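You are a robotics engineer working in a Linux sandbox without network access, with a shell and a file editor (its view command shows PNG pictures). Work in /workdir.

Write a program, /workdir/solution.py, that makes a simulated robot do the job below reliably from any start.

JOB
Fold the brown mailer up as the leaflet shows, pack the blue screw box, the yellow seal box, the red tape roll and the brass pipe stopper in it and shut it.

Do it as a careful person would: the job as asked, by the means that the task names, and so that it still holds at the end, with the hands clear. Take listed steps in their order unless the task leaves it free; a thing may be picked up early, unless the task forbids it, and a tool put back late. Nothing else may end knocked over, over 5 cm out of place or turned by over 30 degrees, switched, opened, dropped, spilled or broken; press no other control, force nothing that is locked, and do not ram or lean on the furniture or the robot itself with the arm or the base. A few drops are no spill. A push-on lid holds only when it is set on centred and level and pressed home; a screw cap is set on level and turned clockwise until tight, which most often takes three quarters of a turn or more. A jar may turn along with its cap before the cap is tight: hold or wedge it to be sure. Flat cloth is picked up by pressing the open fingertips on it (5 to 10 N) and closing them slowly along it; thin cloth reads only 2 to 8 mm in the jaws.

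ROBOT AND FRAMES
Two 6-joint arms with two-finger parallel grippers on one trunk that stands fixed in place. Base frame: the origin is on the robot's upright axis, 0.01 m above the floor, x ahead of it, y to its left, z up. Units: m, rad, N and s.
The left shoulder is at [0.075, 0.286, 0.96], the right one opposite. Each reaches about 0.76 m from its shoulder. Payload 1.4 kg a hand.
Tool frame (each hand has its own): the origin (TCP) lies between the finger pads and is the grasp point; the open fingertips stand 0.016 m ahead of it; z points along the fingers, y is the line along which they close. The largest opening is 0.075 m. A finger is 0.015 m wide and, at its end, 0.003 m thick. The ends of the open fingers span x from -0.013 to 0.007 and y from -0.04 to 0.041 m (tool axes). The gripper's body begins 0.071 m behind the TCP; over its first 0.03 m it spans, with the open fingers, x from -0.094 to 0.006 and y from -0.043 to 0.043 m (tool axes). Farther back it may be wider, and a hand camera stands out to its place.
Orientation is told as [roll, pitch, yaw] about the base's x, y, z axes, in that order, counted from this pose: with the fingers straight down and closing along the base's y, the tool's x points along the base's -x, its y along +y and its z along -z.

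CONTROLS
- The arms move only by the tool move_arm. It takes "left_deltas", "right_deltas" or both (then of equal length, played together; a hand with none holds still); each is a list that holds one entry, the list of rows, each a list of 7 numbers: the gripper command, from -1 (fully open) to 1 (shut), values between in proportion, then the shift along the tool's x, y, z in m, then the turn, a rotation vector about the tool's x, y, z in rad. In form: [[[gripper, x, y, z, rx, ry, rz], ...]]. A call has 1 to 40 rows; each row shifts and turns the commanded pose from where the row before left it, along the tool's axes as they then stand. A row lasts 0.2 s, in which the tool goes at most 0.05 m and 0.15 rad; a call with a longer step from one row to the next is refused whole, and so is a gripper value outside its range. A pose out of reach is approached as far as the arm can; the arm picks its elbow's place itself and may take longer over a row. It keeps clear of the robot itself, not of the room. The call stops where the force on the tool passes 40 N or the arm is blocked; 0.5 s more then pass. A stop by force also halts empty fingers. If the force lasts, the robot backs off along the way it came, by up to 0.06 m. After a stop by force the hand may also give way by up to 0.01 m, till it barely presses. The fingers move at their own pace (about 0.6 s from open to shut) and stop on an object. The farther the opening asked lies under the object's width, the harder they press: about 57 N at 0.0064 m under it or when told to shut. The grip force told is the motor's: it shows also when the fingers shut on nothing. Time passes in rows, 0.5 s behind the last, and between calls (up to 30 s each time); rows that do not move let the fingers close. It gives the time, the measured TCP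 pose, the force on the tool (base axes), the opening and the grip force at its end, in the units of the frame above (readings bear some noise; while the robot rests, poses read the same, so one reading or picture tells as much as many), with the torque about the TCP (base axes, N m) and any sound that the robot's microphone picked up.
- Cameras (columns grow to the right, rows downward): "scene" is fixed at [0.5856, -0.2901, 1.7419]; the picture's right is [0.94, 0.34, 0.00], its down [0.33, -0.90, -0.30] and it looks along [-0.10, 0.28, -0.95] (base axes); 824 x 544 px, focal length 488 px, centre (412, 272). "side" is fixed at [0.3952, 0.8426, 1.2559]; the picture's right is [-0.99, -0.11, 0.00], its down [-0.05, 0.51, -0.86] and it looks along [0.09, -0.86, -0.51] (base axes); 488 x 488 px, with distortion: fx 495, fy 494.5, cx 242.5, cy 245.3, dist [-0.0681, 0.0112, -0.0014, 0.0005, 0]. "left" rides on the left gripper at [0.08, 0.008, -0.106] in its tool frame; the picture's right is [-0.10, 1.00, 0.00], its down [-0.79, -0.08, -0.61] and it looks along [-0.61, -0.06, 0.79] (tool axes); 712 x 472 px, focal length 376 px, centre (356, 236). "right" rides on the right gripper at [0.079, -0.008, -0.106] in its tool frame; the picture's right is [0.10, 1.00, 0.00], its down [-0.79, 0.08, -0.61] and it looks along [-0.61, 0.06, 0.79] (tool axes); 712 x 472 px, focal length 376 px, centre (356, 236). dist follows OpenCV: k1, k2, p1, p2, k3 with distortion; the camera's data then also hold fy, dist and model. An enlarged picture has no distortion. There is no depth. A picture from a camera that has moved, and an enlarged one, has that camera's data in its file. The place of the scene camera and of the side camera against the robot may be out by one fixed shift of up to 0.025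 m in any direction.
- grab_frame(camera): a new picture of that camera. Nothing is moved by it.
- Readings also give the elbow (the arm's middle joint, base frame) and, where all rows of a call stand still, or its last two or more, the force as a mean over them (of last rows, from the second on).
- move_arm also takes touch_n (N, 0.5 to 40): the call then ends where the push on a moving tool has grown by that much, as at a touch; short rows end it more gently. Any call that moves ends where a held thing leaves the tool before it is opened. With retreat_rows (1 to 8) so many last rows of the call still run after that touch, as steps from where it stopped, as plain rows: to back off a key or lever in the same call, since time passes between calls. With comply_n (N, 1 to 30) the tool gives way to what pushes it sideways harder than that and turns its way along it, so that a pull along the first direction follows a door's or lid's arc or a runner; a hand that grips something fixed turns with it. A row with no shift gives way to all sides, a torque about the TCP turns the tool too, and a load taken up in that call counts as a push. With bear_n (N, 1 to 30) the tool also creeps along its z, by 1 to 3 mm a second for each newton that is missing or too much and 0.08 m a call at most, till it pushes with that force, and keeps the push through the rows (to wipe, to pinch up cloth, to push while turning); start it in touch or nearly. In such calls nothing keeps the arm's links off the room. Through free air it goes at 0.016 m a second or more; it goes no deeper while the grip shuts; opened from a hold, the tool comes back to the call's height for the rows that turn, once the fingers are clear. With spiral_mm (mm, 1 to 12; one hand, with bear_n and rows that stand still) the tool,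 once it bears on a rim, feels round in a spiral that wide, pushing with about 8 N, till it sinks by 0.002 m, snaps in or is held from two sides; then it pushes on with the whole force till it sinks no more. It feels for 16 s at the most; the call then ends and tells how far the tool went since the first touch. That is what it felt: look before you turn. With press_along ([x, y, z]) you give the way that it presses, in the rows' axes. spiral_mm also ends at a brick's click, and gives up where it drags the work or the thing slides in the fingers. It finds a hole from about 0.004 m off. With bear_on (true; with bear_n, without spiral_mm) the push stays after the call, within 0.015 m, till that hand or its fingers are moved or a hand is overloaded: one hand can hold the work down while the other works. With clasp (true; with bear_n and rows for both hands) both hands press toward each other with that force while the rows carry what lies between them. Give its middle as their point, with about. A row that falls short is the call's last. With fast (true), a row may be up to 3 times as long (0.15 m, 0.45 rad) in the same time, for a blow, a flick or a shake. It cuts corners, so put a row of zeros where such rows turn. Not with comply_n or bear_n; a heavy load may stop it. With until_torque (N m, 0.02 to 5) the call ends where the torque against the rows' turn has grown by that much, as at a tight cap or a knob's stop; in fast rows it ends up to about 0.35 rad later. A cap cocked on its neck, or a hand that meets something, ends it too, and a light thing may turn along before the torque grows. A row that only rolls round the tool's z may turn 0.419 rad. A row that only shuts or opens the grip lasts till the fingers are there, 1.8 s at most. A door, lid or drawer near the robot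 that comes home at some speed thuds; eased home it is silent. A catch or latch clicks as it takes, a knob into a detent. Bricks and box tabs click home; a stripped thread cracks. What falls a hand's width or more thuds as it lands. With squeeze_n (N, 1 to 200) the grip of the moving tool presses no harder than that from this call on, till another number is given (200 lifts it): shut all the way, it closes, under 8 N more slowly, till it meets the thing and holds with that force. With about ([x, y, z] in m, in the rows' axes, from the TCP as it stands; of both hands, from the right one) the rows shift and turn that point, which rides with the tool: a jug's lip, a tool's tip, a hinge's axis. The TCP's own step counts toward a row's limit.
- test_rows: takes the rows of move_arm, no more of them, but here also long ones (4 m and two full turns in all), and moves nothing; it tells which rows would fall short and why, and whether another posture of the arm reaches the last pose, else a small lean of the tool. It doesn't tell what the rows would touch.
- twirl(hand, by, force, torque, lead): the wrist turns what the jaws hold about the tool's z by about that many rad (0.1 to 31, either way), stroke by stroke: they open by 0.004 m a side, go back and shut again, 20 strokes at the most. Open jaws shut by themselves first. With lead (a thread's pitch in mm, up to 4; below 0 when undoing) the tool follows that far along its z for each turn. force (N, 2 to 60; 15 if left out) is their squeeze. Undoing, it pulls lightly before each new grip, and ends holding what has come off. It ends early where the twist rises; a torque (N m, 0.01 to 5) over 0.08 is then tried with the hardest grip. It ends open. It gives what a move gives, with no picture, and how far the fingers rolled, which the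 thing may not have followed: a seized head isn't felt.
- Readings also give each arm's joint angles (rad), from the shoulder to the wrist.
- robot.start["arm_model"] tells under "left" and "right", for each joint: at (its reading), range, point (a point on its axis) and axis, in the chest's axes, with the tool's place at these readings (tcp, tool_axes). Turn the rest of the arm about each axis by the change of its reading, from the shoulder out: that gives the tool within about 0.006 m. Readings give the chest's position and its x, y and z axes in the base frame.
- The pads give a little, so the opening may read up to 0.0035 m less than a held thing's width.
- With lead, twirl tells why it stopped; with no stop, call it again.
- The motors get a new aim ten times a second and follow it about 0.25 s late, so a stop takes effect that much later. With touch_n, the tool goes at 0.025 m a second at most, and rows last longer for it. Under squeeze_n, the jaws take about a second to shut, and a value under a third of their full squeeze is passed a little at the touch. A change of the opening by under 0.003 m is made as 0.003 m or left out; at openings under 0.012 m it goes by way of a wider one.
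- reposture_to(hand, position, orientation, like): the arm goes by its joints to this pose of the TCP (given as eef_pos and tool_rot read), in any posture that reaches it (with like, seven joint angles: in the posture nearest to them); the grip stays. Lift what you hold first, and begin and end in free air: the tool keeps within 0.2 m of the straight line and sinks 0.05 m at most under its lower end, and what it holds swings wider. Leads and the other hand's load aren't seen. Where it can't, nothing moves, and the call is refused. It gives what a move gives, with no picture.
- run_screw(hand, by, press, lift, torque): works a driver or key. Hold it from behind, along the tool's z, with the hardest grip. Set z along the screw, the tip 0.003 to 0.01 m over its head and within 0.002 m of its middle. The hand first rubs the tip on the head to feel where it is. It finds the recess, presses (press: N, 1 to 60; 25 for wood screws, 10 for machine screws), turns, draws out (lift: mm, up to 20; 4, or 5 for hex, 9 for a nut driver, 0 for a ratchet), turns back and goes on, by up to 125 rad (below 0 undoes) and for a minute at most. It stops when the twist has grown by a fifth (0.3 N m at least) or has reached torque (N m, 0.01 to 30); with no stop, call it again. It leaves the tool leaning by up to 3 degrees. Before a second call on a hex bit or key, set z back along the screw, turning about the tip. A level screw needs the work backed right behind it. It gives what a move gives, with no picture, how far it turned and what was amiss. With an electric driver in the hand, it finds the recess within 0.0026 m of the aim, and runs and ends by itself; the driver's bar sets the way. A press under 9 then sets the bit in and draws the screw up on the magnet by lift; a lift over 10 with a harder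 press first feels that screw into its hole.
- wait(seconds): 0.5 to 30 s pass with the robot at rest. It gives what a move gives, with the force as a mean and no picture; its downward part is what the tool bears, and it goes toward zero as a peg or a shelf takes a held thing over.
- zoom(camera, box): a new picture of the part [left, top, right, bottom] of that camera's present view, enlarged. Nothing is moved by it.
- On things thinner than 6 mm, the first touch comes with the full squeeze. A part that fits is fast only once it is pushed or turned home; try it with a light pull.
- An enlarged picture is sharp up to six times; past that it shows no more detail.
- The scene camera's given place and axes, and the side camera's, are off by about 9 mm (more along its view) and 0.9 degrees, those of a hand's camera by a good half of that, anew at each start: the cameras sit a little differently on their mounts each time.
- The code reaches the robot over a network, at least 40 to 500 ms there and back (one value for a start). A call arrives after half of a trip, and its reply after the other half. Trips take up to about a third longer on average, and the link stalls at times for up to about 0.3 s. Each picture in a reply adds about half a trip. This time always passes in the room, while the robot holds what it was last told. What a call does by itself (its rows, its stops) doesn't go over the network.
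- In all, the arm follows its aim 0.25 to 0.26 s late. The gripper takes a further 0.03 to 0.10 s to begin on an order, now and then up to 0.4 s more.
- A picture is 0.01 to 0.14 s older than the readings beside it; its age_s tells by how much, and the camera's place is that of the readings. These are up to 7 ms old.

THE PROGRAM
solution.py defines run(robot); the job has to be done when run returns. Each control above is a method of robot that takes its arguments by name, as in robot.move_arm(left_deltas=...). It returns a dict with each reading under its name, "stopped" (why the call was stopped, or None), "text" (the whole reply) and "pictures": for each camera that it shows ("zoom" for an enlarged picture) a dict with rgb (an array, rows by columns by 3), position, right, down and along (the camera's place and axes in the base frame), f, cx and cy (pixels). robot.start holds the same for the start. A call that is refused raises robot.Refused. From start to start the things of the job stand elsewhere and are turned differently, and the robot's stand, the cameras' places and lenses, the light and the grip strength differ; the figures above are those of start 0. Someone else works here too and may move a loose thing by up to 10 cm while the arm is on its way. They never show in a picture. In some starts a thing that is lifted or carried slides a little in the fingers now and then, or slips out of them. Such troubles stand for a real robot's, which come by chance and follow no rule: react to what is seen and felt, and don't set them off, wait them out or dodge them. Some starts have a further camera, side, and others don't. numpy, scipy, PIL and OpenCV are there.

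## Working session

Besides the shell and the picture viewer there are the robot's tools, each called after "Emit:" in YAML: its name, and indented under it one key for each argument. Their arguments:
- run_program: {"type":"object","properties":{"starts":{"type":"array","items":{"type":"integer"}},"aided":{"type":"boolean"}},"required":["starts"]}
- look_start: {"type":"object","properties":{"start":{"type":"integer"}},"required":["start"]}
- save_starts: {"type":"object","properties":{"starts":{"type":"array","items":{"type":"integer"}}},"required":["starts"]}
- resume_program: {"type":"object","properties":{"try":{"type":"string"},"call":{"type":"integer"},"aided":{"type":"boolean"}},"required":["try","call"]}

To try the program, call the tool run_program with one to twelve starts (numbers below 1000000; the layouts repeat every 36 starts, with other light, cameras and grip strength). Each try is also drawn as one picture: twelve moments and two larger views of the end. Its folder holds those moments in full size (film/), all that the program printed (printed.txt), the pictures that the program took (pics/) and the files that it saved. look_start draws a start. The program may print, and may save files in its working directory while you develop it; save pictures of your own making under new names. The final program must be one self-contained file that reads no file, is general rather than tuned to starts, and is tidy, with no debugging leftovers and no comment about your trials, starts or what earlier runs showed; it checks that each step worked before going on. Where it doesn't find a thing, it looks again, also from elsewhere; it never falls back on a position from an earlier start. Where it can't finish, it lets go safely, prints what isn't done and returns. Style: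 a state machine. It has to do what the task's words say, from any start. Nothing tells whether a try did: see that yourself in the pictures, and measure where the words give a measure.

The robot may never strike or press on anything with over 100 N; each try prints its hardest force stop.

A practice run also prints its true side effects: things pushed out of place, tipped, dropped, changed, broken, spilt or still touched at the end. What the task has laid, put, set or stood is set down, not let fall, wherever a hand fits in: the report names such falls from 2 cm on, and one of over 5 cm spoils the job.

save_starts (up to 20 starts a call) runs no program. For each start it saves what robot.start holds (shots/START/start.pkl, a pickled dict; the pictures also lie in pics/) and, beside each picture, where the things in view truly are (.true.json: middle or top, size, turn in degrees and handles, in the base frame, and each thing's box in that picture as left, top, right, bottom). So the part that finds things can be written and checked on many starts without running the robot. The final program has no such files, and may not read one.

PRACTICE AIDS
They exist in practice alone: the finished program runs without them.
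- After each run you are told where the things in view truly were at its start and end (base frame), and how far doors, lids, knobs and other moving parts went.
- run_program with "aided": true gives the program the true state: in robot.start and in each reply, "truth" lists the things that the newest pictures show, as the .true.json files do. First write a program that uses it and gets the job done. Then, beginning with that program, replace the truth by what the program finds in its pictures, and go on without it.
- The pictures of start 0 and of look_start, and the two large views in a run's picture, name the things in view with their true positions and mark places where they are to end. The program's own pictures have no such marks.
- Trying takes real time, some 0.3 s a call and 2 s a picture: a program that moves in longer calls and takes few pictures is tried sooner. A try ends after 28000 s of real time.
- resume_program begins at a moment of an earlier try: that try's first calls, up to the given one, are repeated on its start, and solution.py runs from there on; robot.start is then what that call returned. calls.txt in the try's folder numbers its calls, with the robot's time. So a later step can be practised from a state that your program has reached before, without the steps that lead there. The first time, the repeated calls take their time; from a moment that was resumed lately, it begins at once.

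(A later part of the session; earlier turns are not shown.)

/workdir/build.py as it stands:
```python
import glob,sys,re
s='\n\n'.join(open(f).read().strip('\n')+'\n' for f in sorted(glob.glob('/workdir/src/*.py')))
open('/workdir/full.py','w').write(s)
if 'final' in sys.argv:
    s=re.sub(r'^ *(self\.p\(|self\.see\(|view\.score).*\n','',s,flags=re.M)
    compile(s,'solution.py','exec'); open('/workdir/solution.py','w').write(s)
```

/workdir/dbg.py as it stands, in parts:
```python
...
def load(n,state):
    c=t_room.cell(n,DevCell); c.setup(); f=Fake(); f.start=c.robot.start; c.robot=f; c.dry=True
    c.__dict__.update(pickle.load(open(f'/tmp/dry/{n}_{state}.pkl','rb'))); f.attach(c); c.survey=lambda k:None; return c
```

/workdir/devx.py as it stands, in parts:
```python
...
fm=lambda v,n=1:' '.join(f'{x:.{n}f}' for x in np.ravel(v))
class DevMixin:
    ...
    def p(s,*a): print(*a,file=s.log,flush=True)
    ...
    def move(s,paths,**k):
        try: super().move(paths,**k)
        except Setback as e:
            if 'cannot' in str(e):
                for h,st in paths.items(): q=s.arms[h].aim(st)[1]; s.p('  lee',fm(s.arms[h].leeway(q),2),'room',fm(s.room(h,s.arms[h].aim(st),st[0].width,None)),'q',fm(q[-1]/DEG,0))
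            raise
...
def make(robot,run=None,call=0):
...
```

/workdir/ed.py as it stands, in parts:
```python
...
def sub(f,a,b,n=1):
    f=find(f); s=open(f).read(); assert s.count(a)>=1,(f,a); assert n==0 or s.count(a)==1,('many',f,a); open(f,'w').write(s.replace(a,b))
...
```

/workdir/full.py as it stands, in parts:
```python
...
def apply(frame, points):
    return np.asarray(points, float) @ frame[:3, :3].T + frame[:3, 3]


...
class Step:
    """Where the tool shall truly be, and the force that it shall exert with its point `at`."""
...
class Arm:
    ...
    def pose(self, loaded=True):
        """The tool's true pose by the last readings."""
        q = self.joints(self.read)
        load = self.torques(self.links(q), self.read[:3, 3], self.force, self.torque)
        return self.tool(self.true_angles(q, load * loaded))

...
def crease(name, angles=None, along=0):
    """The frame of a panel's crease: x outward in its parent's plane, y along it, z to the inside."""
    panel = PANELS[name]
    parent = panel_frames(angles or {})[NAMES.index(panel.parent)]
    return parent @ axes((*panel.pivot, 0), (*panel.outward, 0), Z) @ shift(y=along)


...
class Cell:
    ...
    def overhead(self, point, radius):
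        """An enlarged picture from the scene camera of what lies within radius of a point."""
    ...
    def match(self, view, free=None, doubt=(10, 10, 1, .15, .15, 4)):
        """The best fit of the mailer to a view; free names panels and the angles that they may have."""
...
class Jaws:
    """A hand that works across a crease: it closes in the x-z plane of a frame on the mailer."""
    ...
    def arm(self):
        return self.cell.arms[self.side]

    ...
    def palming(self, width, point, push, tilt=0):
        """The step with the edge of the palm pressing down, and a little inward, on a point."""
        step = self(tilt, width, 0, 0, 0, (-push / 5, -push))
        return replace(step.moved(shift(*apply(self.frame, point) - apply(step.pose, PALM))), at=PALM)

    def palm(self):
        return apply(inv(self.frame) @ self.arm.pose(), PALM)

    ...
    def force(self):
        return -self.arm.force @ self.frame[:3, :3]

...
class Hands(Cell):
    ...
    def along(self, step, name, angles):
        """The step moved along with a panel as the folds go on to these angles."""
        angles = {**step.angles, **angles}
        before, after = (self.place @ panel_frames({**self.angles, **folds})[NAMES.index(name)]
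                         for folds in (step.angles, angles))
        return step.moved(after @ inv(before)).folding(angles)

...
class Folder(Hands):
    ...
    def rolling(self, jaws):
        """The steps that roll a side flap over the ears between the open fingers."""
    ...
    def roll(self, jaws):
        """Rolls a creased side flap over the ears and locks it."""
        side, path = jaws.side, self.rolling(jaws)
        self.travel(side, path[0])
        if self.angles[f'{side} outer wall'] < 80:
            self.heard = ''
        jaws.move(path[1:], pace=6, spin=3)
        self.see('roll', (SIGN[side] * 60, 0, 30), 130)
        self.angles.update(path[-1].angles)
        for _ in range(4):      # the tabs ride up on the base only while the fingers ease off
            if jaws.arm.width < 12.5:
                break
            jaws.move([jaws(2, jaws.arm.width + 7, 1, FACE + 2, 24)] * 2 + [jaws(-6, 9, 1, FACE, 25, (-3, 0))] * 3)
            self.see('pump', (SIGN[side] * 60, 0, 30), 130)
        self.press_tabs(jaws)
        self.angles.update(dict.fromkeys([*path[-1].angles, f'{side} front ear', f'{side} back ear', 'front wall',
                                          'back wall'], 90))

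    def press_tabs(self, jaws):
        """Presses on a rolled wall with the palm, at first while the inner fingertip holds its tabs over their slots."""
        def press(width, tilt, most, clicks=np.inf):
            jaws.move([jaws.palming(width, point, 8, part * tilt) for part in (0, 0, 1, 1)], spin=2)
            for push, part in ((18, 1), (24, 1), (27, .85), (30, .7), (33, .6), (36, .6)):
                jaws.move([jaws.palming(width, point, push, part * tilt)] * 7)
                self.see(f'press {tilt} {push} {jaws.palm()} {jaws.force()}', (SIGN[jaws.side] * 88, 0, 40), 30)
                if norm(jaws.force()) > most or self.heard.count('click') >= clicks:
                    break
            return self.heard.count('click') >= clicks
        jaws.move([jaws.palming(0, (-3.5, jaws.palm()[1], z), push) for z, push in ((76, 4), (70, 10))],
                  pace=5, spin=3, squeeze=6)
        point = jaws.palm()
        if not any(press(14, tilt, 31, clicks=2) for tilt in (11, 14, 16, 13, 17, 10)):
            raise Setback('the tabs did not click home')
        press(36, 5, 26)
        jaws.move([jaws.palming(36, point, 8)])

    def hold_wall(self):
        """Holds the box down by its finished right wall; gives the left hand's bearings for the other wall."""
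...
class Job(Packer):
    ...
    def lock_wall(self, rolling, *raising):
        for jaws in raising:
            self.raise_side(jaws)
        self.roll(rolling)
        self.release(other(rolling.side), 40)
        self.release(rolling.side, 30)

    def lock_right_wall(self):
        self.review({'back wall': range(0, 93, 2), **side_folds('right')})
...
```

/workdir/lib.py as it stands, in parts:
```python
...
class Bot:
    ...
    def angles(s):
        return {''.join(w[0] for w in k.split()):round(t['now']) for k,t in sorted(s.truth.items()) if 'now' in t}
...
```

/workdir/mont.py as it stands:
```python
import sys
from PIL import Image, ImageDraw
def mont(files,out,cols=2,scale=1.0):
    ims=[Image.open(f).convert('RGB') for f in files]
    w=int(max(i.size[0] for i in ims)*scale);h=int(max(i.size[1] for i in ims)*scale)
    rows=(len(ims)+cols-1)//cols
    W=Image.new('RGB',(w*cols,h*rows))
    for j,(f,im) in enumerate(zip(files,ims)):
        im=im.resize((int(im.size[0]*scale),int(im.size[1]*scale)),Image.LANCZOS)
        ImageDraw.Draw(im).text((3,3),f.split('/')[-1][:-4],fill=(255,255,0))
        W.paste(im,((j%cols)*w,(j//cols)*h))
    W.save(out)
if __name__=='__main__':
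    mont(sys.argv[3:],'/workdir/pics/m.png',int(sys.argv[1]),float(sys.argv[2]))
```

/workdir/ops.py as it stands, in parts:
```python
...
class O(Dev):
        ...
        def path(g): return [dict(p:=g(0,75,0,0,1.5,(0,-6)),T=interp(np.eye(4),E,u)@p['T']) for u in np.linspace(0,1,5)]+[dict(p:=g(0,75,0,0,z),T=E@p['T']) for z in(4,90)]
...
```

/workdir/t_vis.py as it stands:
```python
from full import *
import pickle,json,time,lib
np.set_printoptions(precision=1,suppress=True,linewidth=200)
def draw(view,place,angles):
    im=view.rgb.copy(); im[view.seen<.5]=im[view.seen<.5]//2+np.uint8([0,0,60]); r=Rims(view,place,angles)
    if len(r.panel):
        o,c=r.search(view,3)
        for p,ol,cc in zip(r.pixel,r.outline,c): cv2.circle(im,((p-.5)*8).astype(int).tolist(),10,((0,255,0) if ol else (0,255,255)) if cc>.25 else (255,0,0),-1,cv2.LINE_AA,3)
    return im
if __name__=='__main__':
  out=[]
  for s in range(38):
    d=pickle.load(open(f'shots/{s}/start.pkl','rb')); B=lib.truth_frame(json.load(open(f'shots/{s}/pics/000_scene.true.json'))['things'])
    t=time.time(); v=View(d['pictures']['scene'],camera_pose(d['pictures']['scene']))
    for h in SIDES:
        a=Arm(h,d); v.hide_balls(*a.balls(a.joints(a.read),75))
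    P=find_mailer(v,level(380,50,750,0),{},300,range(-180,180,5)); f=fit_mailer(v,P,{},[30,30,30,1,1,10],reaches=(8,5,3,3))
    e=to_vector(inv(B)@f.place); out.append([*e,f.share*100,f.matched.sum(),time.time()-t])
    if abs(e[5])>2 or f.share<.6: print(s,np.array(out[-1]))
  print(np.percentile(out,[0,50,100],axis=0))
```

```bash
cd /workdir && grep -h "^S.* \(press\|roll\|pump\)\|heard" runs/125_start230/log.txt | sed 's/lfe95 //; s/lbe88 //' | cut -c1-110; grep "^ c.* press " runs/125_start230/log.txt | sed -n '1p;3p;6p;8p;12p;14p;17p;18p' | cut -c1-100; python3 mont.py 2 .7 runs/125_start230/r2.png runs/125_start230/r7.png
```

```text
S0 c311 press 11 18 [-11.3 -63.9  68.8] [ -1.8   1.4 -22.5] riw115 rwt65 @-1 1 -3 y-0 t0
S1 c314 press 11 24 [-11.3 -64.3  67.4] [ -2.2   1.3 -27.7] riw112 rwt68 @-1 1 -3 y-0 t0
S2 c317 press 11 27 [-10.1 -64.5  65.6] [ -3.3   0.1 -28. ] riw110 rwt69 @-1 1 -3 y-0 t0
S3 c320 press 11 30 [-10.9 -64.3  65.8] [ -3.2  -2.5 -31.5] riw108 rwt71 @-1 1 -3 y-0 t0
S4 c325 press 14 18 [-11.8 -63.7  68. ] [ -4.2  -2.5 -23.3] riw111 rwt69 @-2 2 -3 y1 t0
S5 c328 press 14 24 [-12.4 -64.1  66. ] [ -4.8  -1.8 -26.2] riw110 rwt70 @-2 2 -3 y1 t0
S6 c331 press 14 27 [-11.4 -64.   65.4] [ -3.4  -3.3 -27.5] riw110 rwt70 @-2 2 -3 y1 t0
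S7 c334 press 14 30 [-11.6 -63.5  66. ] [ -2.   -4.2 -31.6] riw108 rwt71 @-2 2 -3 y1 t0
S8 c339 press 16 18 [-15.  -62.6  67.9] [ -4.9  -3.9 -25.1] riw112 rwt68 @-3 4 -3 y2 t0
S9 c342 press 16 24 [-15.1 -63.2  66.1] [ -4.7  -3.1 -27.5] riw112 rwt68 @-3 4 -3 y2 t0
S10 c345 press 16 27 [-14.  -63.   65.7] [ -3.5  -4.7 -31.1] riw112 rwt68 @-3 4 -3 y2 t0
S11 c350 press 13 18 [-14.8 -62.8  68.6] [ -2.3  -1.8 -22.9] lbe87 riw111 rwt69 @-3 4 -3 y2 t0
S12 c353 press 13 24 [-14.1 -63.7  67.5] [ -2.9  -2.1 -27.8] lbe87 riw110 rwt70 @-3 4 -3 y2 t0
S13 c356 press 13 27 [-12.9 -63.8  65.2] [ -3.1  -3.3 -27.6] lbe87 riw110 rwt70 @-3 4 -3 y2 t0
S14 c360 press 13 30 [-15.2 -58.6  65.9] [ -2.8  -7.3 -30.7] lbe87 riw109 rwt70 @-6 7 -3 y4 t0
S15 c365 press 17 18 [-19.  -64.4  67.7] [ -2.5  -1.4 -23.8] riw108 rwt72 @-7 6 -3 y3 t0
S16 c368 press 17 24 [-17.9 -65.   65.4] [ -4.   -2.6 -27.7] riw108 rwt72 @-7 6 -3 y3 t0
S17 c371 press 17 27 [-17.1 -64.9  65.7] [ -2.5  -3.7 -30.6] riw108 rwt72 @-7 6 -3 y3 t0
S18 c374 press 17 30 [-16.1 -65.1  64.8] [ -0.9  -2.4 -32.7] riw105 rwt75 @-7 6 -3 y3 t0
  c375 heard click, click
S19 c379 press 10 18 [-14.5 -65.3  66.3] [ -0.8  -1.4 -22. ] riw86 rwt94 @-7 6 -3 y3 t0
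S20 c383 press 5 18 [-16.3 -66.9  66.8] [  1.8  -1.1 -20.6] riw86 rwt93 @-7 6 -3 y3 t0
S21 c386 press 5 24 [-16.8 -68.7  66.6] [  1.   -0.4 -26.2] riw86 rwt93 @-7 6 -3 y3 t0
```

View /workdir/pics/m.png

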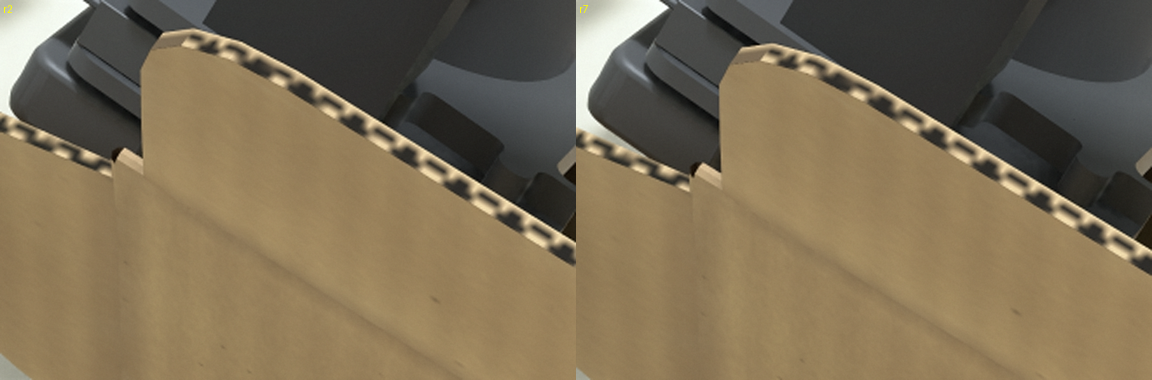

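```bash
cd /workdir && cat > /tmp/t12.py <<'E'
import glob,re,pickle,sys
for d in sorted(sum((glob.glob(f'/workdir/runs/{r}_*') for r in sys.argv[1:]),[])):
    L=open(d+'/log.txt').read().split('\n'); out=''
    for l in L:
        m=re.match(r'V\d+ .* bw=(\d+)/',l)
        if m and int(m[1])>75:
            t=pickle.load(open(d+f'/r{l.split()[0][1:]}.pkl','rb'))['truth']; out+=f" see{m[1]}/{t.get('back wall',{}).get('now',0):.1f}"
        if 'heard' in l: out+=' CLICK'
        m=re.match(r'S(\d+) c\d+ press (\d+) (\d+) \[(.*?)\] \[(.*?)\]',l)
        if ' roll ' in l and l[0]=='S': side='left' if 'R' in out else 'right'; out+=' |R'
        if m and m[2]!='5':
            t=pickle.load(open(d+f'/r{m[1]}.pkl','rb'))['truth']; g=lambda n:t.get(n,{}).get('now',0)
            out+=f" {-float(m[5].split()[2]):.0f}N:{g(side+' wall top'):.0f}/{g(side+' wall top')+g(side+' inner wall')-180:.1f}/{g('back wall'):.1f}/{g('front wall'):.0f}"
    print(d[14:],out[:420])
E
python3 /tmp/t12.py 115 124
```

```text
115_start109  see90/89.3 |R CLICK 21N:82/0.4/0.0/0 |R CLICK 14N:80/-0.4/0.0/0
115_start112 
115_start113  see89/89.4 |R 25N:69/-1.6/0.0/0 27N:69/-1.5/0.0/0 32N:69/-1.5/0.0/0 CLICK 21N:80/0.3/0.0/0 |R 6N:58/-1.6/0.0/0 15N:62/-1.1/0.0/0 20N:69/-1.1/0.0/0 24N:69/-1.2/0.0/0 23N:69/-1.1/0.0/0 25N:69/-1.2/0.0/0 16N:74/0.1/0.0/0 CLICK 21N:80/0.3/0.0/0
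115_start115  see89/89.7 |R CLICK 21N:80/0.3/0.0/0 |R 11N:67/-0.3/0.0/0 CLICK 17N:81/-0.2/0.0/0
115_start119  see88/88.6 |R CLICK 19N:85/0.4/0.0/0 |R 13N:79/0.3/0.0/0 CLICK 19N:80/0.3/0.0/0
115_start124  see89/89.1 |R CLICK 20N:82/0.3/0.0/0 |R 17N:67/-1.8/0.0/0 21N:69/-1.6/0.0/0 27N:69/-1.6/0.0/0 24N:69/-1.9/0.0/0 24N:69/-1.8/0.0/0 28N:69/-1.9/0.0/0 17N:74/0.2/0.0/0 CLICK 22N:80/0.3/0.0/0
115_start131  see90/89.9 |R CLICK 19N:80/0.3/0.0/0 |R 15N:71/0.1/0.0/0 16N:78/0.2/0.0/0 CLICK 25N:83/0.4/0.0/0
115_start132  see89/89.9 |R CLICK 21N:85/0.3/0.0/0 |R 13N:78/0.2/0.0/0 CLICK 21N:81/0.3/0.0/0
115_start136  see90/89.3 |R CLICK 21N:84/0.3/0.0/0 |R 13N:70/0.0/0.0/0 CLICK 19N:80/0.3/0.0/0
115_start35  see88/88.7 |R CLICK 20N:81/0.3/0.0/0 |R 14N:69/-1.7/0.0/0 22N:69/-1.6/0.0/0 26N:69/-1.5/0.0/0 CLICK 23N:81/-0.1/0.0/0
124_start112  see96/89.9 see98/89.9 |R CLICK 19N:83/0.3/0.0/0 |R 16N:68/-0.1/0.0/0 CLICK 18N:80/0.2/0.0/0
124_start206  see89/88.7 |R 13N:63/-0.3/0.0/0 18N:79/-0.3/0.0/0 CLICK 23N:81/0.3/0.0/0 |R 12N:76/-0.8/0.0/0 CLICK 17N:80/-0.8/0.0/0
124_start217  see90/90.2 |R CLICK 22N:80/0.3/0.0/0 |R 11N:69/0.0/0.0/0 CLICK 20N:80/-0.3/0.0/0
124_start230  see91/90.3 |R 23N:67/-0.1/0.0/0 27N:70/0.1/0.0/0 30N:70/0.0/0.0/0 32N:71/-0.1/0.0/0 23N:69/0.0/0.0/0 27N:70/0.0/0.0/0 31N:70/0.0/0.0/0 32N:71/0.0/0.0/0 20N:69/-3.1/0.0/0 27N:69/-3.1/0.0/0 29N:69/-3.1/0.0/0 35N:69/-3.0/0.0/0 22N:76/0.2/0.0/0 26N:78/0.3/0.0/0 29N:80/0.3/0.0/0 33N:80/0.3/0.0/0 see91/0.0 see91/0.0 see91/0.0
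124_start258  see90/90.9 |R 14N:70/0.1/0.0/0 CLICK 20N:80/0.3/0.0/0 |R 12N:70/-0.5/0.0/0 16N:74/-0.8/0.0/0 CLICK 20N:80/-0.7/0.0/0
```

```bash
cd /workdir && cat > solution.py <<'E'
import sys; sys.path.insert(0,'/workdir')
from devx import *
def run(robot):
    c=make(robot,'124/230',306); c.verbose=0
    j=Jaws(c,'right',crease('right outer wall',along=30),-1,45); c.angles.update(c.rolling(j)[-1].angles)
    def look(n):
        T={}
        for P,r in (((88,0,40),30),((0,0,30),60)): c.overhead(apply(c.place,P),r); T.update(c.truth)
        g=lambda k:T.get(k,{}).get('now',0)
        c.p('L',n,fm(j.palm()),'F',fm(j.force(),0),'a',fm(j.tilt()),'w',fm(j.arm.width),'top',g('right wall top'),fm(g('right wall top')+g('right inner wall')-180),'bw',g('back wall'),'fw',g('front wall'),'H',fm(-c.arms['left'].force@c.place[:3,:3],0))
    look('0')
    j.move([j.palming(0,(-3.5,j.palm()[1],z),push) for z,push in ((76,4),(70,10))],pace=5,spin=3,squeeze=6); look('on')
    point=j.palm()
    j.move([j.palming(14,point,8,part*10) for part in (0,0,1,1)],spin=2); look('tilt')
    for w,push,tilt in ((14,18,10),(14,24,10),(19,24,10),(30,24,10),(30,28,10),(30,31,10)):
        j.move([j.palming(w,point,push,tilt)]*7); look(f'{w},{push},{tilt}')
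        if 'click' in c.heard: return
    a=c.arms['left']; s=c.along(Step(a.pose(),0,-15*Z),'back wall',{'back wall':87.5}); c.move({'left':[s]}); look('eased')
E
python3 build.py
```

```text
(no output)
```

Emit:
resume_program:
  try: "124_start230"
  call: 306
  aided: true

```text
start 230: the program ran to its end; ended at 1102 s after 29 calls; force stops 0; side effects: order box left back ear is still touched; order box right side is still touched; order box right roll is still touched; picture: runs/126_start230/film.png
truly, at the start (base frame, m): brown mailer middle [0.319, 0.146, 0.751], turned -68.0 degrees; blue screw box middle [0.603, -0.211, 0.762], turned -155.0 degrees; brown mailer inside top [0.322, 0.147, 0.753], turned -68.0 degrees; yellow seal box middle [0.682, -0.241, 0.762], turned -155.0 degrees; red tape roll middle [0.639, -0.127, 0.762], turned -159.0 degrees; brass pipe stopper middle [0.567, -0.146, 0.764], turned -159.0 degrees; brown mailer front wall middle [0.237, 0.112, 0.751], turned to 0.0 degrees (shut 90.0, open 0.0); brown mailer right front ear middle [0.282, 0.006, 0.751], turned to -0.0 degrees (shut 90.0, open 0.0); brown mailer right inner wall middle [0.394, -0.036, 0.751], turned to 0.0 degrees (shut 90.0, open 0.0); brown mailer right outer wall middle [0.367, 0.029, 0.751], turned to -0.0 degrees (shut 90.0, open 0.0); brown mailer left front ear middle [0.194, 0.219, 0.751], turned to -0.0 degrees (shut 90.0, open 0.0); brown mailer right wall top middle [0.381, -0.004, 0.751], turned to 0.0 degrees (shut 90.0, open 0.0); brown mailer back wall middle [0.401, 0.18, 0.751], turned to -0.0 degrees (shut 90.0, open 0.0); brown mailer left outer wall middle [0.271, 0.262, 0.751], turned to -0.0 degrees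 (shut 90.0, open 0.0); brown mailer right back ear middle [0.444, 0.073, 0.751], turned to 0.0 degrees (shut 90.0, open 0.0); brown mailer left wall top middle [0.257, 0.295, 0.751], turned to 0.0 degrees (shut 90.0, open 0.0)
truly, at the end (base frame, m): brown mailer middle [0.426, 0.098, 0.751], turned -82.0 degrees; blue screw box middle [0.603, -0.211, 0.762], turned -155.0 degrees; yellow seal box middle [0.682, -0.241, 0.762], turned -155.0 degrees; red tape roll middle [0.639, -0.127, 0.762], turned -159.0 degrees; brass pipe stopper middle [0.567, -0.146, 0.764], turned -159.0 degrees; brown mailer right inner wall middle [0.438, 0.013, 0.787], turned to 107.7 degrees (shut 90.0, open 0.0); brown mailer left back ear middle [0.444, 0.192, 0.782], turned to 89.3 degrees (shut 90.0, open 0.0); brown mailer right outer wall middle [0.439, 0.005, 0.784], turned to 89.8 degrees (shut 90.0, open 0.0); brown mailer right wall top middle [0.439, 0.009, 0.818], turned to 70.1 degrees (shut 90.0, open 0.0); brown mailer right front ear middle [0.406, 0.004, 0.783], turned to 89.5 degrees (shut 90.0, open 0.0); brown mailer left front ear middle [0.381, 0.18, 0.783], turned to 95.0 degrees (shut 90.0, open 0.0); brown mailer left outer wall middle [0.409, 0.223, 0.752], turned to 0.6 degrees (shut 90.0, open 0.0); brown mailer left lid wing middle [0.466, 0.211, 0.871], turned to 0.2 degrees (shut 90.0, open 0.0); brown mailer left wall top middle [0.404, 0.258, 0.752], turned to 0.5 degrees (shut 90.0, open 0.0); brown mailer back wall middle [0.481, 0.106, 0.784], turned to 91.3 degrees (shut 90.0, open 0.0); brown mailer right lid wing middle [0.496, 0.001, 0.872], turned to -1.4 degrees (shut 90.0, open 0.0)
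truly, parts that move: brown mailer front wall turns from 90 (shut) to 0 (open) degrees: 0 at the start, 0 to 0 on the way, 0 at the end; brown mailer right front ear turns from 90 (shut) to 0 (open) degrees: -0 at the start, -0 to 90 on the way, 89.5 at the end; brown mailer right inner wall turns from 90 (shut) to 0 (open) degrees: 0 at the start, 0 to 122.7 on the way, 107.7 at the end; brown mailer right outer wall turns from 90 (shut) to 0 (open) degrees: -0 at the start, -0 to 90.4 on the way, 89.8 at the end; brown mailer left front ear turns from 90 (shut) to 0 (open) degrees: -0 at the start, -0 to 95 on the way, 95 at the end; brown mailer right wall top turns from 90 (shut) to 0 (open) degrees: 0 at the start, 0 to 70.1 on the way, 70.1 at the end; brown mailer back wall turns from 90 (shut) to 0 (open) degrees: -0 at the start, -0 to 91.4 on the way, 91.3 at the end; brown mailer left outer wall turns from 90 (shut) to 0 (open) degrees: -0 at the start, -0 to 0.6 on the way, 0.6 at the end
```

```bash
cd /workdir && cut -c1-130 runs/126_start230/log.txt
```

```text
L 0 -1.5 -63.4 79.8 F -5 2 -9 a -3.1 w 11.0 top 53.7 -3.8 bw 91.3 fw 0 H 0 -4 -18
L on -5.1 -64.1 68.9 F -2 1 -11 a -0.2 w 9.9 top 59.0 -1.3 bw 91.3 fw 0 H 1 -3 -19
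L tilt -9.2 -64.9 68.5 F -3 3 -12 a 8.4 w 14.8 top 63.3 -0.3 bw 91.3 fw 0 H -0 -4 -20
L 14,18,10 -10.0 -64.2 68.8 F -3 2 -23 a 8.2 w 14.6 top 66.5 -0.1 bw 91.3 fw 0 H 1 -3 -19
L 14,24,10 -10.0 -64.0 67.7 F -3 0 -27 a 8.3 w 14.8 top 68.8 0.0 bw 91.3 fw 0 H -0 -2 -19
L 19,24,10 -11.0 -64.9 66.0 F -3 1 -27 a 8.1 w 19.3 top 69.8 -1.9 bw 91.3 fw 0 H 1 -2 -19
L 30,24,10 -16.4 -64.5 66.3 F -0 0 -26 a 6.7 w 30.4 top 70.0 -2.0 bw 91.3 fw 0 H 1 -2 -19
L 30,28,10 -17.0 -64.6 65.2 F -0 -1 -29 a 6.1 w 30.6 top 70.0 -2.1 bw 91.4 fw 0 H -0 -2 -21
L 30,31,10 -16.9 -64.6 65.1 F -0 -2 -31 a 5.3 w 30.6 top 70.1 -2.1 bw 91.4 fw 0 H 0 -1 -20
L eased -17.0 -64.7 65.0 F -0 -1 -31 a 5.3 w 30.4 top 70.1 -2.2 bw 91.3 fw 0 H 2 2 -20
```

```bash
cd /workdir && python3 - <<'E'
s=open('solution.py').read()
s=s.replace("    look('0')\n","    a=c.arms['left']; s=c.along(Step(a.pose(),0,-17*Z),'back wall',{'back wall':c.angles['back wall']-3}); c.move({'left':[s]}); look('eased')\n")
s=s.replace("((14,18,10),(14,24,10),(19,24,10),(30,24,10),(30,28,10),(30,31,10))","((14,18,10),(14,24,10),(14,27,10))")
s=s[:s.rindex("    a=c.arms")]
open('solution.py','w').write(s)
E
```

```text
(no output)
```

Emit:
resume_program:
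  try: "124_start230"
  call: 306
  aided: true

```text
start 230: the program ran to its end; ended at 1089 s after 18 calls; force stops 0; side effects: order box left back ear is still touched; order box right side is still touched; order box right inner is still touched; order box right roll is still touched; picture: runs/127_start230/film.png
truly, at the start (base frame, m): brown mailer middle [0.319, 0.146, 0.751], turned -68.0 degrees; blue screw box middle [0.603, -0.211, 0.762], turned -155.0 degrees; brown mailer inside top [0.322, 0.147, 0.753], turned -68.0 degrees; yellow seal box middle [0.682, -0.241, 0.762], turned -155.0 degrees; red tape roll middle [0.639, -0.127, 0.762], turned -159.0 degrees; brass pipe stopper middle [0.567, -0.146, 0.764], turned -159.0 degrees; brown mailer front wall middle [0.237, 0.112, 0.751], turned to 0.0 degrees (shut 90.0, open 0.0); brown mailer right front ear middle [0.282, 0.006, 0.751], turned to -0.0 degrees (shut 90.0, open 0.0); brown mailer right inner wall middle [0.394, -0.036, 0.751], turned to 0.0 degrees (shut 90.0, open 0.0); brown mailer right outer wall middle [0.367, 0.029, 0.751], turned to -0.0 degrees (shut 90.0, open 0.0); brown mailer left front ear middle [0.194, 0.219, 0.751], turned to -0.0 degrees (shut 90.0, open 0.0); brown mailer right wall top middle [0.381, -0.004, 0.751], turned to 0.0 degrees (shut 90.0, open 0.0); brown mailer back wall middle [0.401, 0.18, 0.751], turned to -0.0 degrees (shut 90.0, open 0.0); brown mailer left outer wall middle [0.271, 0.262, 0.751], turned to -0.0 degrees (shut 90.0, open 0.0); brown mailer right back ear middle [0.444, 0.073, 0.751], turned to 0.0 degrees (shut 90.0, open 0.0); brown mailer left wall top middle [0.257, 0.295, 0.751], turned to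 0.0 degrees (shut 90.0, open 0.0)
truly, at the end (base frame, m): brown mailer middle [0.426, 0.098, 0.751], turned -82.0 degrees; blue screw box middle [0.603, -0.211, 0.762], turned -155.0 degrees; yellow seal box middle [0.682, -0.241, 0.762], turned -155.0 degrees; red tape roll middle [0.639, -0.127, 0.762], turned -159.0 degrees; brass pipe stopper middle [0.567, -0.146, 0.764], turned -159.0 degrees; brown mailer right outer wall middle [0.439, 0.006, 0.784], turned to 89.9 degrees (shut 90.0, open 0.0); brown mailer right inner wall middle [0.438, 0.012, 0.787], turned to 109.5 degrees (shut 90.0, open 0.0); brown mailer left back ear middle [0.444, 0.192, 0.782], turned to 88.5 degrees (shut 90.0, open 0.0); brown mailer right wall top middle [0.439, 0.009, 0.818], turned to 70.3 degrees (shut 90.0, open 0.0); brown mailer right front ear middle [0.406, 0.004, 0.783], turned to 89.6 degrees (shut 90.0, open 0.0); brown mailer left front ear middle [0.382, 0.18, 0.783], turned to 95.0 degrees (shut 90.0, open 0.0); brown mailer left outer wall middle [0.409, 0.223, 0.752], turned to 0.6 degrees (shut 90.0, open 0.0); brown mailer left lid wing middle [0.466, 0.211, 0.871], turned to 0.2 degrees (shut 90.0, open 0.0); brown mailer left wall top middle [0.404, 0.258, 0.752], turned to 0.5 degrees (shut 90.0, open 0.0); brown mailer back wall middle [0.481, 0.106, 0.784], turned to 91.3 degrees (shut 90.0, open 0.0); brown mailer right lid wing middle [0.496, 0.001, 0.872], turned to -1.5 degrees (shut 90.0, open 0.0)
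truly, parts that move: brown mailer front wall turns from 90 (shut) to 0 (open) degrees: 0 at the start, 0 to 0 on the way, 0 at the end; brown mailer right front ear turns from 90 (shut) to 0 (open) degrees: -0 at the start, -0 to 90 on the way, 89.6 at the end; brown mailer right inner wall turns from 90 (shut) to 0 (open) degrees: 0 at the start, 0 to 122.7 on the way, 109.5 at the end; brown mailer right outer wall turns from 90 (shut) to 0 (open) degrees: -0 at the start, -0 to 90.4 on the way, 89.9 at the end; brown mailer left front ear turns from 90 (shut) to 0 (open) degrees: -0 at the start, -0 to 95 on the way, 95 at the end; brown mailer right wall top turns from 90 (shut) to 0 (open) degrees: 0 at the start, 0 to 70.3 on the way, 70.3 at the end; brown mailer back wall turns from 90 (shut) to 0 (open) degrees: -0 at the start, -0 to 91.3 on the way, 91.3 at the end; brown mailer left outer wall turns from 90 (shut) to 0 (open) degrees: -0 at the start, -0 to 0.6 on the way, 0.6 at the end
```

```bash
cd /workdir && cut -c1-130 runs/127_start230/log.txt
```

```text
L eased -1.9 -63.3 79.5 F -3 1 -6 a -3.1 w 10.8 top 54.0 -3.7 bw 91.3 fw 0 H 0 1 -22
L on -4.6 -63.8 68.8 F -2 -1 -11 a -0.3 w 9.7 top 60.0 -1.0 bw 91.3 fw 0 H -1 0 -21
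L tilt -8.4 -64.4 68.3 F -2 0 -9 a 8.1 w 14.4 top 65.2 -0.2 bw 91.3 fw 0 H -0 0 -21
L 14,18,10 -11.1 -61.8 70.4 F -4 -1 -25 a 8.1 w 14.9 top 68.2 -0.1 bw 91.3 fw 0 H -1 -1 -21
L 14,24,10 -8.9 -63.5 68.3 F -5 -1 -27 a 8.2 w 14.8 top 69.8 0.0 bw 91.3 fw 0 H -0 -1 -22
L 14,27,10 -9.3 -64.3 65.6 F -3 -2 -28 a 7.7 w 14.6 top 70.3 -0.2 bw 91.3 fw 0 H -1 -2 -21
```

```bash
cd /workdir && sed -i "s/c.angles\['back wall'\]-3}/c.angles['back wall']-7}/" solution.py; grep -n "inner wall\|wall top\|outer wall\|back ear\|back wall'" src/30_mailer.py | cut -c1-190
```

```text
27:        'back wall': Panel('base', (0, 56.5), (0, 1), whole([(90, 56.5), (90, 121.5)])),
28:        'lid': Panel('back wall', (0, 121.5), (0, 1), whole([(82, 121.5), (82, 231.3)])),
34:        'back ear': ('back wall', (90, 80), ear),
35:        'outer wall': ('base', (93.2, 0),
37:        'wall top': ('{} outer wall', (158.2, 0), [(158.2, -53.7), (165.2, -53.5), (165.2, 53.5), (158.2, 53.7)]),
38:        'inner wall': ('{} wall top', (165.2, 0), [(165.2, -53.5), (227, -50.7), (227, 50.7), (165.2, 53.5)]),
```

Emit:
resume_program:
  try: "124_start230"
  call: 306
  aided: true

```text
start 230: the program ran to its end; ended at 1081 s after 12 calls; force stops 0; side effects: order box left back ear is still touched; order box right side is still touched; order box left dust is still touched; order box right roll is still touched; picture: runs/128_start230/film.png
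truly, at the start (base frame, m): brown mailer middle [0.319, 0.146, 0.751], turned -68.0 degrees; blue screw box middle [0.603, -0.211, 0.762], turned -155.0 degrees; brown mailer inside top [0.322, 0.147, 0.753], turned -68.0 degrees; yellow seal box middle [0.682, -0.241, 0.762], turned -155.0 degrees; red tape roll middle [0.639, -0.127, 0.762], turned -159.0 degrees; brass pipe stopper middle [0.567, -0.146, 0.764], turned -159.0 degrees; brown mailer front wall middle [0.237, 0.112, 0.751], turned to 0.0 degrees (shut 90.0, open 0.0); brown mailer right front ear middle [0.282, 0.006, 0.751], turned to -0.0 degrees (shut 90.0, open 0.0); brown mailer right inner wall middle [0.394, -0.036, 0.751], turned to 0.0 degrees (shut 90.0, open 0.0); brown mailer right outer wall middle [0.367, 0.029, 0.751], turned to -0.0 degrees (shut 90.0, open 0.0); brown mailer left front ear middle [0.194, 0.219, 0.751], turned to -0.0 degrees (shut 90.0, open 0.0); brown mailer right wall top middle [0.381, -0.004, 0.751], turned to 0.0 degrees (shut 90.0, open 0.0); brown mailer back wall middle [0.401, 0.18, 0.751], turned to -0.0 degrees (shut 90.0, open 0.0); brown mailer left outer wall middle [0.271, 0.262, 0.751], turned to -0.0 degrees (shut 90.0, open 0.0); brown mailer right back ear middle [0.444, 0.073, 0.751], turned to 0.0 degrees (shut 90.0, open 0.0); brown mailer left wall top middle [0.257, 0.295, 0.751], turned to 0.0 degrees (shut 90.0, open 0.0)
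truly, at the end (base frame, m): brown mailer middle [0.426, 0.098, 0.751], turned -82.0 degrees; blue screw box middle [0.603, -0.211, 0.762], turned -155.0 degrees; yellow seal box middle [0.682, -0.241, 0.762], turned -155.0 degrees; red tape roll middle [0.639, -0.127, 0.762], turned -159.0 degrees; brass pipe stopper middle [0.567, -0.146, 0.764], turned -159.0 degrees; brown mailer right outer wall middle [0.439, 0.006, 0.784], turned to 90.4 degrees (shut 90.0, open 0.0); brown mailer right inner wall middle [0.438, 0.012, 0.785], turned to 96.3 degrees (shut 90.0, open 0.0); brown mailer left back ear middle [0.444, 0.192, 0.782], turned to 88.7 degrees (shut 90.0, open 0.0); brown mailer right wall top middle [0.439, 0.01, 0.817], turned to 84.1 degrees (shut 90.0, open 0.0); brown mailer right front ear middle [0.406, 0.004, 0.783], turned to 90.0 degrees (shut 90.0, open 0.0); brown mailer left front ear middle [0.382, 0.18, 0.783], turned to 95.0 degrees (shut 90.0, open 0.0); brown mailer left outer wall middle [0.409, 0.223, 0.752], turned to 0.6 degrees (shut 90.0, open 0.0); brown mailer left lid wing middle [0.47, 0.211, 0.871], turned to -1.0 degrees (shut 90.0, open 0.0); brown mailer left wall top middle [0.404, 0.258, 0.752], turned to 0.5 degrees (shut 90.0, open 0.0); brown mailer back wall middle [0.482, 0.106, 0.784], turned to 91.2 degrees (shut 90.0, open 0.0); brown mailer right lid wing middle [0.499, 0.001, 0.871], turned to -1.5 degrees (shut 90.0, open 0.0)
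truly, parts that move: brown mailer front wall turns from 90 (shut) to 0 (open) degrees: 0 at the start, 0 to 0 on the way, 0 at the end; brown mailer right front ear turns from 90 (shut) to 0 (open) degrees: -0 at the start, -0 to 90 on the way, 90 at the end; brown mailer right inner wall turns from 90 (shut) to 0 (open) degrees: 0 at the start, 0 to 122.7 on the way, 96.3 at the end; brown mailer right outer wall turns from 90 (shut) to 0 (open) degrees: -0 at the start, -0 to 90.4 on the way, 90.4 at the end; brown mailer left front ear turns from 90 (shut) to 0 (open) degrees: -0 at the start, -0 to 95 on the way, 95 at the end; brown mailer right wall top turns from 90 (shut) to 0 (open) degrees: 0 at the start, 0 to 84.1 on the way, 84.1 at the end; brown mailer back wall turns from 90 (shut) to 0 (open) degrees: -0 at the start, -0 to 91.3 on the way, 91.2 at the end; brown mailer left outer wall turns from 90 (shut) to 0 (open) degrees: -0 at the start, -0 to 0.6 on the way, 0.6 at the end
```

```bash
cd /workdir && cut -c1-130 runs/128_start230/log.txt
```

```text
L eased -1.8 -63.2 79.4 F -4 1 -6 a -3.1 w 10.8 top 54.1 -3.7 bw 91.2 fw 0 H 0 3 -23
L on -4.5 -63.9 68.4 F -2 0 -10 a -0.2 w 9.7 top 59.7 -1.1 bw 91.2 fw 0 H -1 3 -24
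L tilt -9.4 -64.3 67.8 F -1 0 -9 a 7.7 w 14.0 top 69.0 0.0 bw 91.2 fw 0 H 0 4 -23
  c316 heard click, click
L 14,18,10 -12.5 -61.2 68.9 F -1 -0 -23 a 6.8 w 14.0 top 84.0 0.3 bw 91.2 fw 0 H -1 3 -23
```

```bash
cd /workdir; python3 - <<'E'
from ed import *
sub('70','''        self.press_tabs(jaws)
        self.angles.update(dict.fromkeys([*path[-1].angles, f'{side} front ear', f'{side} back ear', 'front wall',
                                          'back wall'], 90))
''','''
    def ease_back(self):
        """Leans the hand that holds the back wall back; caught by its ear now, it would pinch the side wall."""
        step = Step(self.arms['left'].pose(), 0, -15 * Z)
        self.move({'left': [self.along(step, 'back wall', {'back wall': self.angles['back wall'] - 6})]})
''')
sub('70','"""Rolls a creased side flap over the ears and locks it."""','"""Rolls a creased side flap over the ears."""')
sub('70','''        jaws.move([jaws.palming(36, point, 8)])
''','''        jaws.move([jaws.palming(36, point, 8)])
        self.angles.update(dict.fromkeys([f'{jaws.side} front ear', f'{jaws.side} back ear', 'front wall', 'back wall'], 90))
''')
sub('70',"(27, .85), (30, .7), (33, .6), (36, .6)","(27, .9), (30, .8), (33, .7), (36, .7)")
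sub('70',"(11, 14, 16, 13, 17, 10)","(11, 13, 15, 12, 16)")
sub('90','''        self.roll(rolling)
''','''        self.roll(rolling)
        if rolling.side == 'right':
            self.ease_back()
        self.press_tabs(rolling)
''')
E
python3 build.py; cat src/80_packing.py; grep -n -B6 -A3 '!!' runs/124_start206/log.txt | grep -v "travel err" | cut -c1-130;  grep -n -B7 -A3 '!!' runs/124_start258/log.txt | grep -v "travel err"| cut -c1-130
```

```text
# ---------------------------------------------------------------- packing

STOWAGE = np.array([(-59, -42), (58, 50)])      # the part of the base that the wings and the tuck leave free
FAR = 565       # up to here from its shoulder, a hand takes a thing however it is turned
AHEAD = 3       # of a thing's middle stand the tips of the leaning fingers
ASKEW = 28      # a thing that is let go at less than this angle settles on its foot
# x, y and heading of the box about which each hand reaches into it best
PACKING = {'right': (375, 90, -96), 'left': (375, 220, -45)}


@dataclass
class Errand:
    """How a thing gets into the box: the jaws that take it, where it will lie, and the steps that set it there."""
    ease: float
    askew: float = 0
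    jaws: Jaws = None
    packed: Lying = None
    steps: list = ()


class Packer(Folder):
    """Takes the goods from the tray into the box."""

    def extent(self, jaws, thing):
        """The size of a thing between these jaws, across them and upward."""
        return thing.size if thing.rounding else abs((inv(jaws.frame) @ thing.frame)[:3, :3]) @ thing.size

    def taking(self, jaws, thing):
        """The steps that come down over a thing and straddle it."""
        width = min(OPEN, self.extent(jaws, thing)[0] + 17)
        steps = [jaws(0, width, 0, 0, up, y=AHEAD) for up in (45, 0)]
        return [steps[0].back(50, width), *steps]

    def stowed(self, size, rounding):
        """Where a thing lies as far in a back corner of the box as it and the fingers beside it have room."""
        thing = Lying(shift(z=FACE), size, rounding)
        fingers = list(product((-size[0] / 2 - 6, size[0] / 2 + 6), (-10, 0, 10), [0]))
        points = np.r_[thing.outline()[::3], thing.outline()[::9] / 2, fingers]
        spots = np.array(list(product(*np.linspace(STOWAGE[0] + size[:2] / 2, STOWAGE[1] - size[:2] / 2, 21).T, [0])))
        gaps = np.min([packed.beside(spots[:, None] + points).min(1) for packed in self.packed.values()], 0, initial=8)
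        return thing.moved(shift(*spots[np.argmax(100 * gaps + abs(spots[:, 0]) + 1.1 * spots[:, 1])]))

    def setting(self, side, packed, lean):
        """The steps that set a thing down which was taken at this lean, and how far it is then from level."""
        x, y, _ = packed.frame[:3, 3]
        jaws, size = Jaws(self, side, packed.frame, -1, np.interp(y, (-24, 33), (18, 45))), packed.size     # under the lid
        tilt = np.sign(x) * np.interp(abs(x) + size[0] / 2, (48, 66), (0, 11))      # away from the side wall
        low = dot(size[:2], abs(sin(np.array([tilt, jaws.pitch - lean])))) / 2 - 1
        return ([jaws(tilt, size[0] + 10, 0, 0, z, y=AHEAD - back)
                 for z, back in ((105, 23), (80, 3), (low + 12, 0), (low, 0))], abs(jaws.pitch - lean))

    def errand(self, name, sides=SIDES):
        """The most comfortable way to take a thing and to set it into the box, and of those the most nearly level one."""
        thing, self.handled, errands = self.things[name], name, [Errand(-1)]
        stowed = cache(lambda *size: self.stowed(np.array(size), thing.rounding))
        frames = [inv(self.place) @ thing.frame @ turn(2, yaw * DEG)
                  for yaw in (KINDS[name] if thing.rounding else Kind).grips]
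        for side in sides:
            for jaws in self.options(frames, lambda jaws: self.taking(jaws, thing), [side], (14, 22, 30, 38), [-1],
                                     first=ENDS)[:6]:
                if jaws.ease >= 0:
                    packed = stowed(*self.extent(jaws, thing).round())
                    steps, askew = self.setting(side, packed, jaws.pitch)
                    errands.append(Errand(min(jaws.ease, self.ease(side, steps), (ASKEW - askew) / 50),
                                          askew, jaws, packed, steps))
        self.handled = None
        return max(errands, key=lambda errand: min(errand.ease, 2 * EASY) - errand.askew / 1000)

    def with_tray_at(self, place):
        """The loose things as they lie once the tray has been drawn to this place."""
        tray = self.things[TRAY]
        return {name: thing.moved(place @ inv(tray.frame)) if tray.beside(thing.frame[:3, 3]) < 0 else thing
                for name, thing in self.things.items()}

    def tray_hand(self, goal):
        """The best hand, and its steps, to draw the tray to the goal by its rim."""
        tray, things = self.things[TRAY], self.things
        frames = [tray.frame @ turn(2, k * np.pi / 2) @ shift(tray.size[k % 2] / 2 - 1.5, part * tray.size[1 - k % 2])
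                  for k, part in product(range(4), (-.35, 0, .35))]
        frames = [inv(self.place) @ frame for frame in frames
                  if all(thing.beside(frame[:3, 3]) > 20 for thing in things.values() if thing is not tray)]
        self.things = {}
        jaws, path = self.towing(frames, tray.frame, goal, (90, 8, 24), False)
        self.things = things
        return jaws, path

    def last_look(self, side, name, height, over):
        """A thing as the hand that is to take it sees it from this height, or else from its step over the thing."""
        before = self.things[name]
        self.park(other(side))
        if not self.hover(side, before.frame[:3, 3], height):
            self.travel(side, replace(over, width=OPEN))
        thing = find_thing(self.view(side), KINDS[name], self.floor(name)) or self.search(name) and self.things[name]
        if not thing or norm(thing.frame[:3, 3] - before.frame[:3, 3]) > 25:
            raise Setback(f'the {name} is not where it was')
        return thing

    def draw_tray(self, goal):
        jaws, path = self.tray_hand(goal)
        self.p('tray', fm(self.things[TRAY].frame[:2,3],0), '->', fm(goal[:2,3],0), jaws.side, jaws.pitch, fm(jaws.ease,2))
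        if jaws.ease < 0:
            raise Setback('no hand can draw the tray')
        before = self.things[TRAY].frame
        off = (self.last_look(jaws.side, TRAY, 200, path[0]).frame - before)[:2, 3]
        self.p(' off', off)
        self.draw(jaws, [step.moved(shift(*off)) for step in path], 25)
        self.things = self.with_tray_at(goal)
        if not self.search(TRAY) or norm(self.things[TRAY].frame[:2, 3] - goal[:2, 3]) > 20:
            raise Setback('the tray did not come along')

    def fetch_tray(self):
        """Draws the tray near enough for a hand to take the goods on it, and moves the box out of the way of that."""
        def gap(place):
            points = apply(place @ inv(tray.frame), tray.outline())
            return min(OVERHANG - 5 - outside(self.table, points).max(),
                       np.inf if self.leaflet is None else outside(self.leaflet, points).min() - 40)

        def near(place):
            return all(norm((self.with_tray_at(place)[name].frame[:3, 3] - self.arms[side].shoulder)[:2]) < FAR
                       for name in goods)

        def rate():
            low = apply(self.place, self.rims()[self.rims()[:, 2] < 50])
            ease = min(tray.moved(between(tray.frame, goal, part) @ inv(tray.frame)).beside(low).min()
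                       for part in np.linspace(0, 1, 5)) / 100 - .1
            self.things, self.packed = self.with_tray_at(goal), dict(packed)
            for name in goods:
                if ease >= 0:
                    errand = self.errand(name, [side])
                    ease, self.packed[name] = min(ease, errand.ease), errand.packed
                    del self.things[name]
            self.things, self.packed = things, packed
            return ease if ease < 0 or near(tray.frame) else min(ease, self.tray_hand(goal)[0].ease)
        things, packed, tray = self.things, self.packed, self.things[TRAY]
        goods = [name for name in GOODS if name in things and tray.beside(things[name].frame[:3, 3]) < 0]
        for side, self.station in PACKING.items():
            for goal in free_places(tray.frame, tray.frame, gap, 3, fits=near):
                if rate() > TIGHT or self.bring(rate, TIGHT / 2, False):
                    if not near(tray.frame):
                        self.draw_tray(goal)
                    return
        raise Setback('there is no place for the tray within reach')

    def lay(self, jaws, path, squeeze):
        """Carries what the hand holds down these steps, lets go of it and comes back."""
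        held = jaws.arm.width
        self.travel(jaws.side, replace(path[0], width=0), squeeze)
        jaws.expect(held, 6)
        jaws.move([replace(step, width=0) for step in path[1:]], pace=10, squeeze=squeeze)
        jaws.expect(held, 6)
        jaws.arm.load = 0
        jaws.move(path[-1:] * 3 + path[::-1])

    def pack(self, name):
        """Takes a thing and sets it down in the box."""
        errand = self.within_reach(lambda: self.errand(name))
        jaws, side, arm = errand.jaws, errand.jaws.side, errand.jaws.arm
        thing = self.last_look(side, name, 100, self.taking(jaws, self.things[name])[0])
        turned = 0 if thing.rounding else (heading(thing.frame) - heading(jaws.frame) + 45) % 90 - 45
        jaws.local = inv(self.place) @ level(*thing.frame[:3, 3], heading(jaws.frame) + turned)
        size, squeeze, over = self.extent(jaws, thing), KINDS[name].squeeze, self.taking(jaws, thing)[1]
        self.travel(side, over)
        jaws.land(0, over.width, 0, 0, 0, AHEAD)
        path = self.taking(jaws, thing)
        jaws.move([path[2], replace(path[2], width=0)], squeeze=squeeze)
        self.p('grip', name, side, jaws.pitch, fm(size[:2],0), fm(arm.width), fm(jaws.tip()), fm(jaws.force()[2],0), 'd', fm(thing.frame[:3, 3] - self.things[name].frame[:3, 3],0))
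        jaws.expect(size[0], 9)
        arm.load = norm(size[:2]) / 2
        try:
            jaws.move([replace(step, width=0) for step in path[::-1]], squeeze=squeeze)
            self.lay(jaws, errand.steps, squeeze)
        except Setback:
            if arm.load and arm.width > 10:
                self.lay(jaws, path, squeeze)
            else:
                self.things[name] = thing.moved(shift(*(arm.pose() - thing.frame)[:2, 3]))
            raise
        self.see(f'set {to_vector(errand.packed.frame)[[0,1,5]]} {errand.askew:.0f}', cam=side)
        self.packed[name] = errand.packed
        del self.things[name]

    def settle(self, name):
        """Packs a thing, unless it has slipped into the box and lies well there, or out of sight or reach."""
        seen, thing = self.search(name), self.things.get(name)
        if thing and self.inside(thing.frame[:3, 3]):
            packed = thing.moved(inv(self.place))
            if not seen or box_distance(packed.outline()[:, :2], *STOWAGE).max() < 5 or self.errand(name).ease < TIGHT:
                self.packed[name] = packed
                del self.things[name]
                return
        if not seen:
            raise Setback(f'the {name} is not to be seen')
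        self.pack(name)

105-V56 c303 0.90/437 d -1 2 -1 1 | fw88 lfe95 liw22
106-choose right -1 39 93 10 0 ease 0.31 | 1 -45 -93 30 | 1 -30 -165 0
109:!! 309 the left hand does not hold what it should
110-   at lock_left_wall lock_wall raise_side pinch expect
111-S57 c310 failed fw88 liw17 lwt-2 riw88 rwt92 @5 0 -2 y0 t0
189-  c190 head pan, tilt [0.138, 1.051]
190-  c191 head pan, tilt [0.138, 1.051]
191-  c192 head pan, tilt [0.138, 1.051]
192-  c193 head pan, tilt [0.138, 1.051]
193-  c194 head pan, tilt [0.138, 1.051]
194-  c195 head pan, tilt [0.138, 1.051]
195-  c195 STOP stopped in row 12 (right hand): the force on the tool passed its limit at 40 N (the readings are from after th
196:!! 195 stopped in row 12 (right hand): the force on the tool passed its limit at 40 N (the readings are from after the stop); 
197-   at stand_flaps stand bend choose choose within_reach bring slide haul move move send send
198-S29 c197 failed lbe101 rbe99 riw26 rwt2 @-0 5 -1 y2 t0
199-  c198 head pan, tilt [0.138, 1.051]
```

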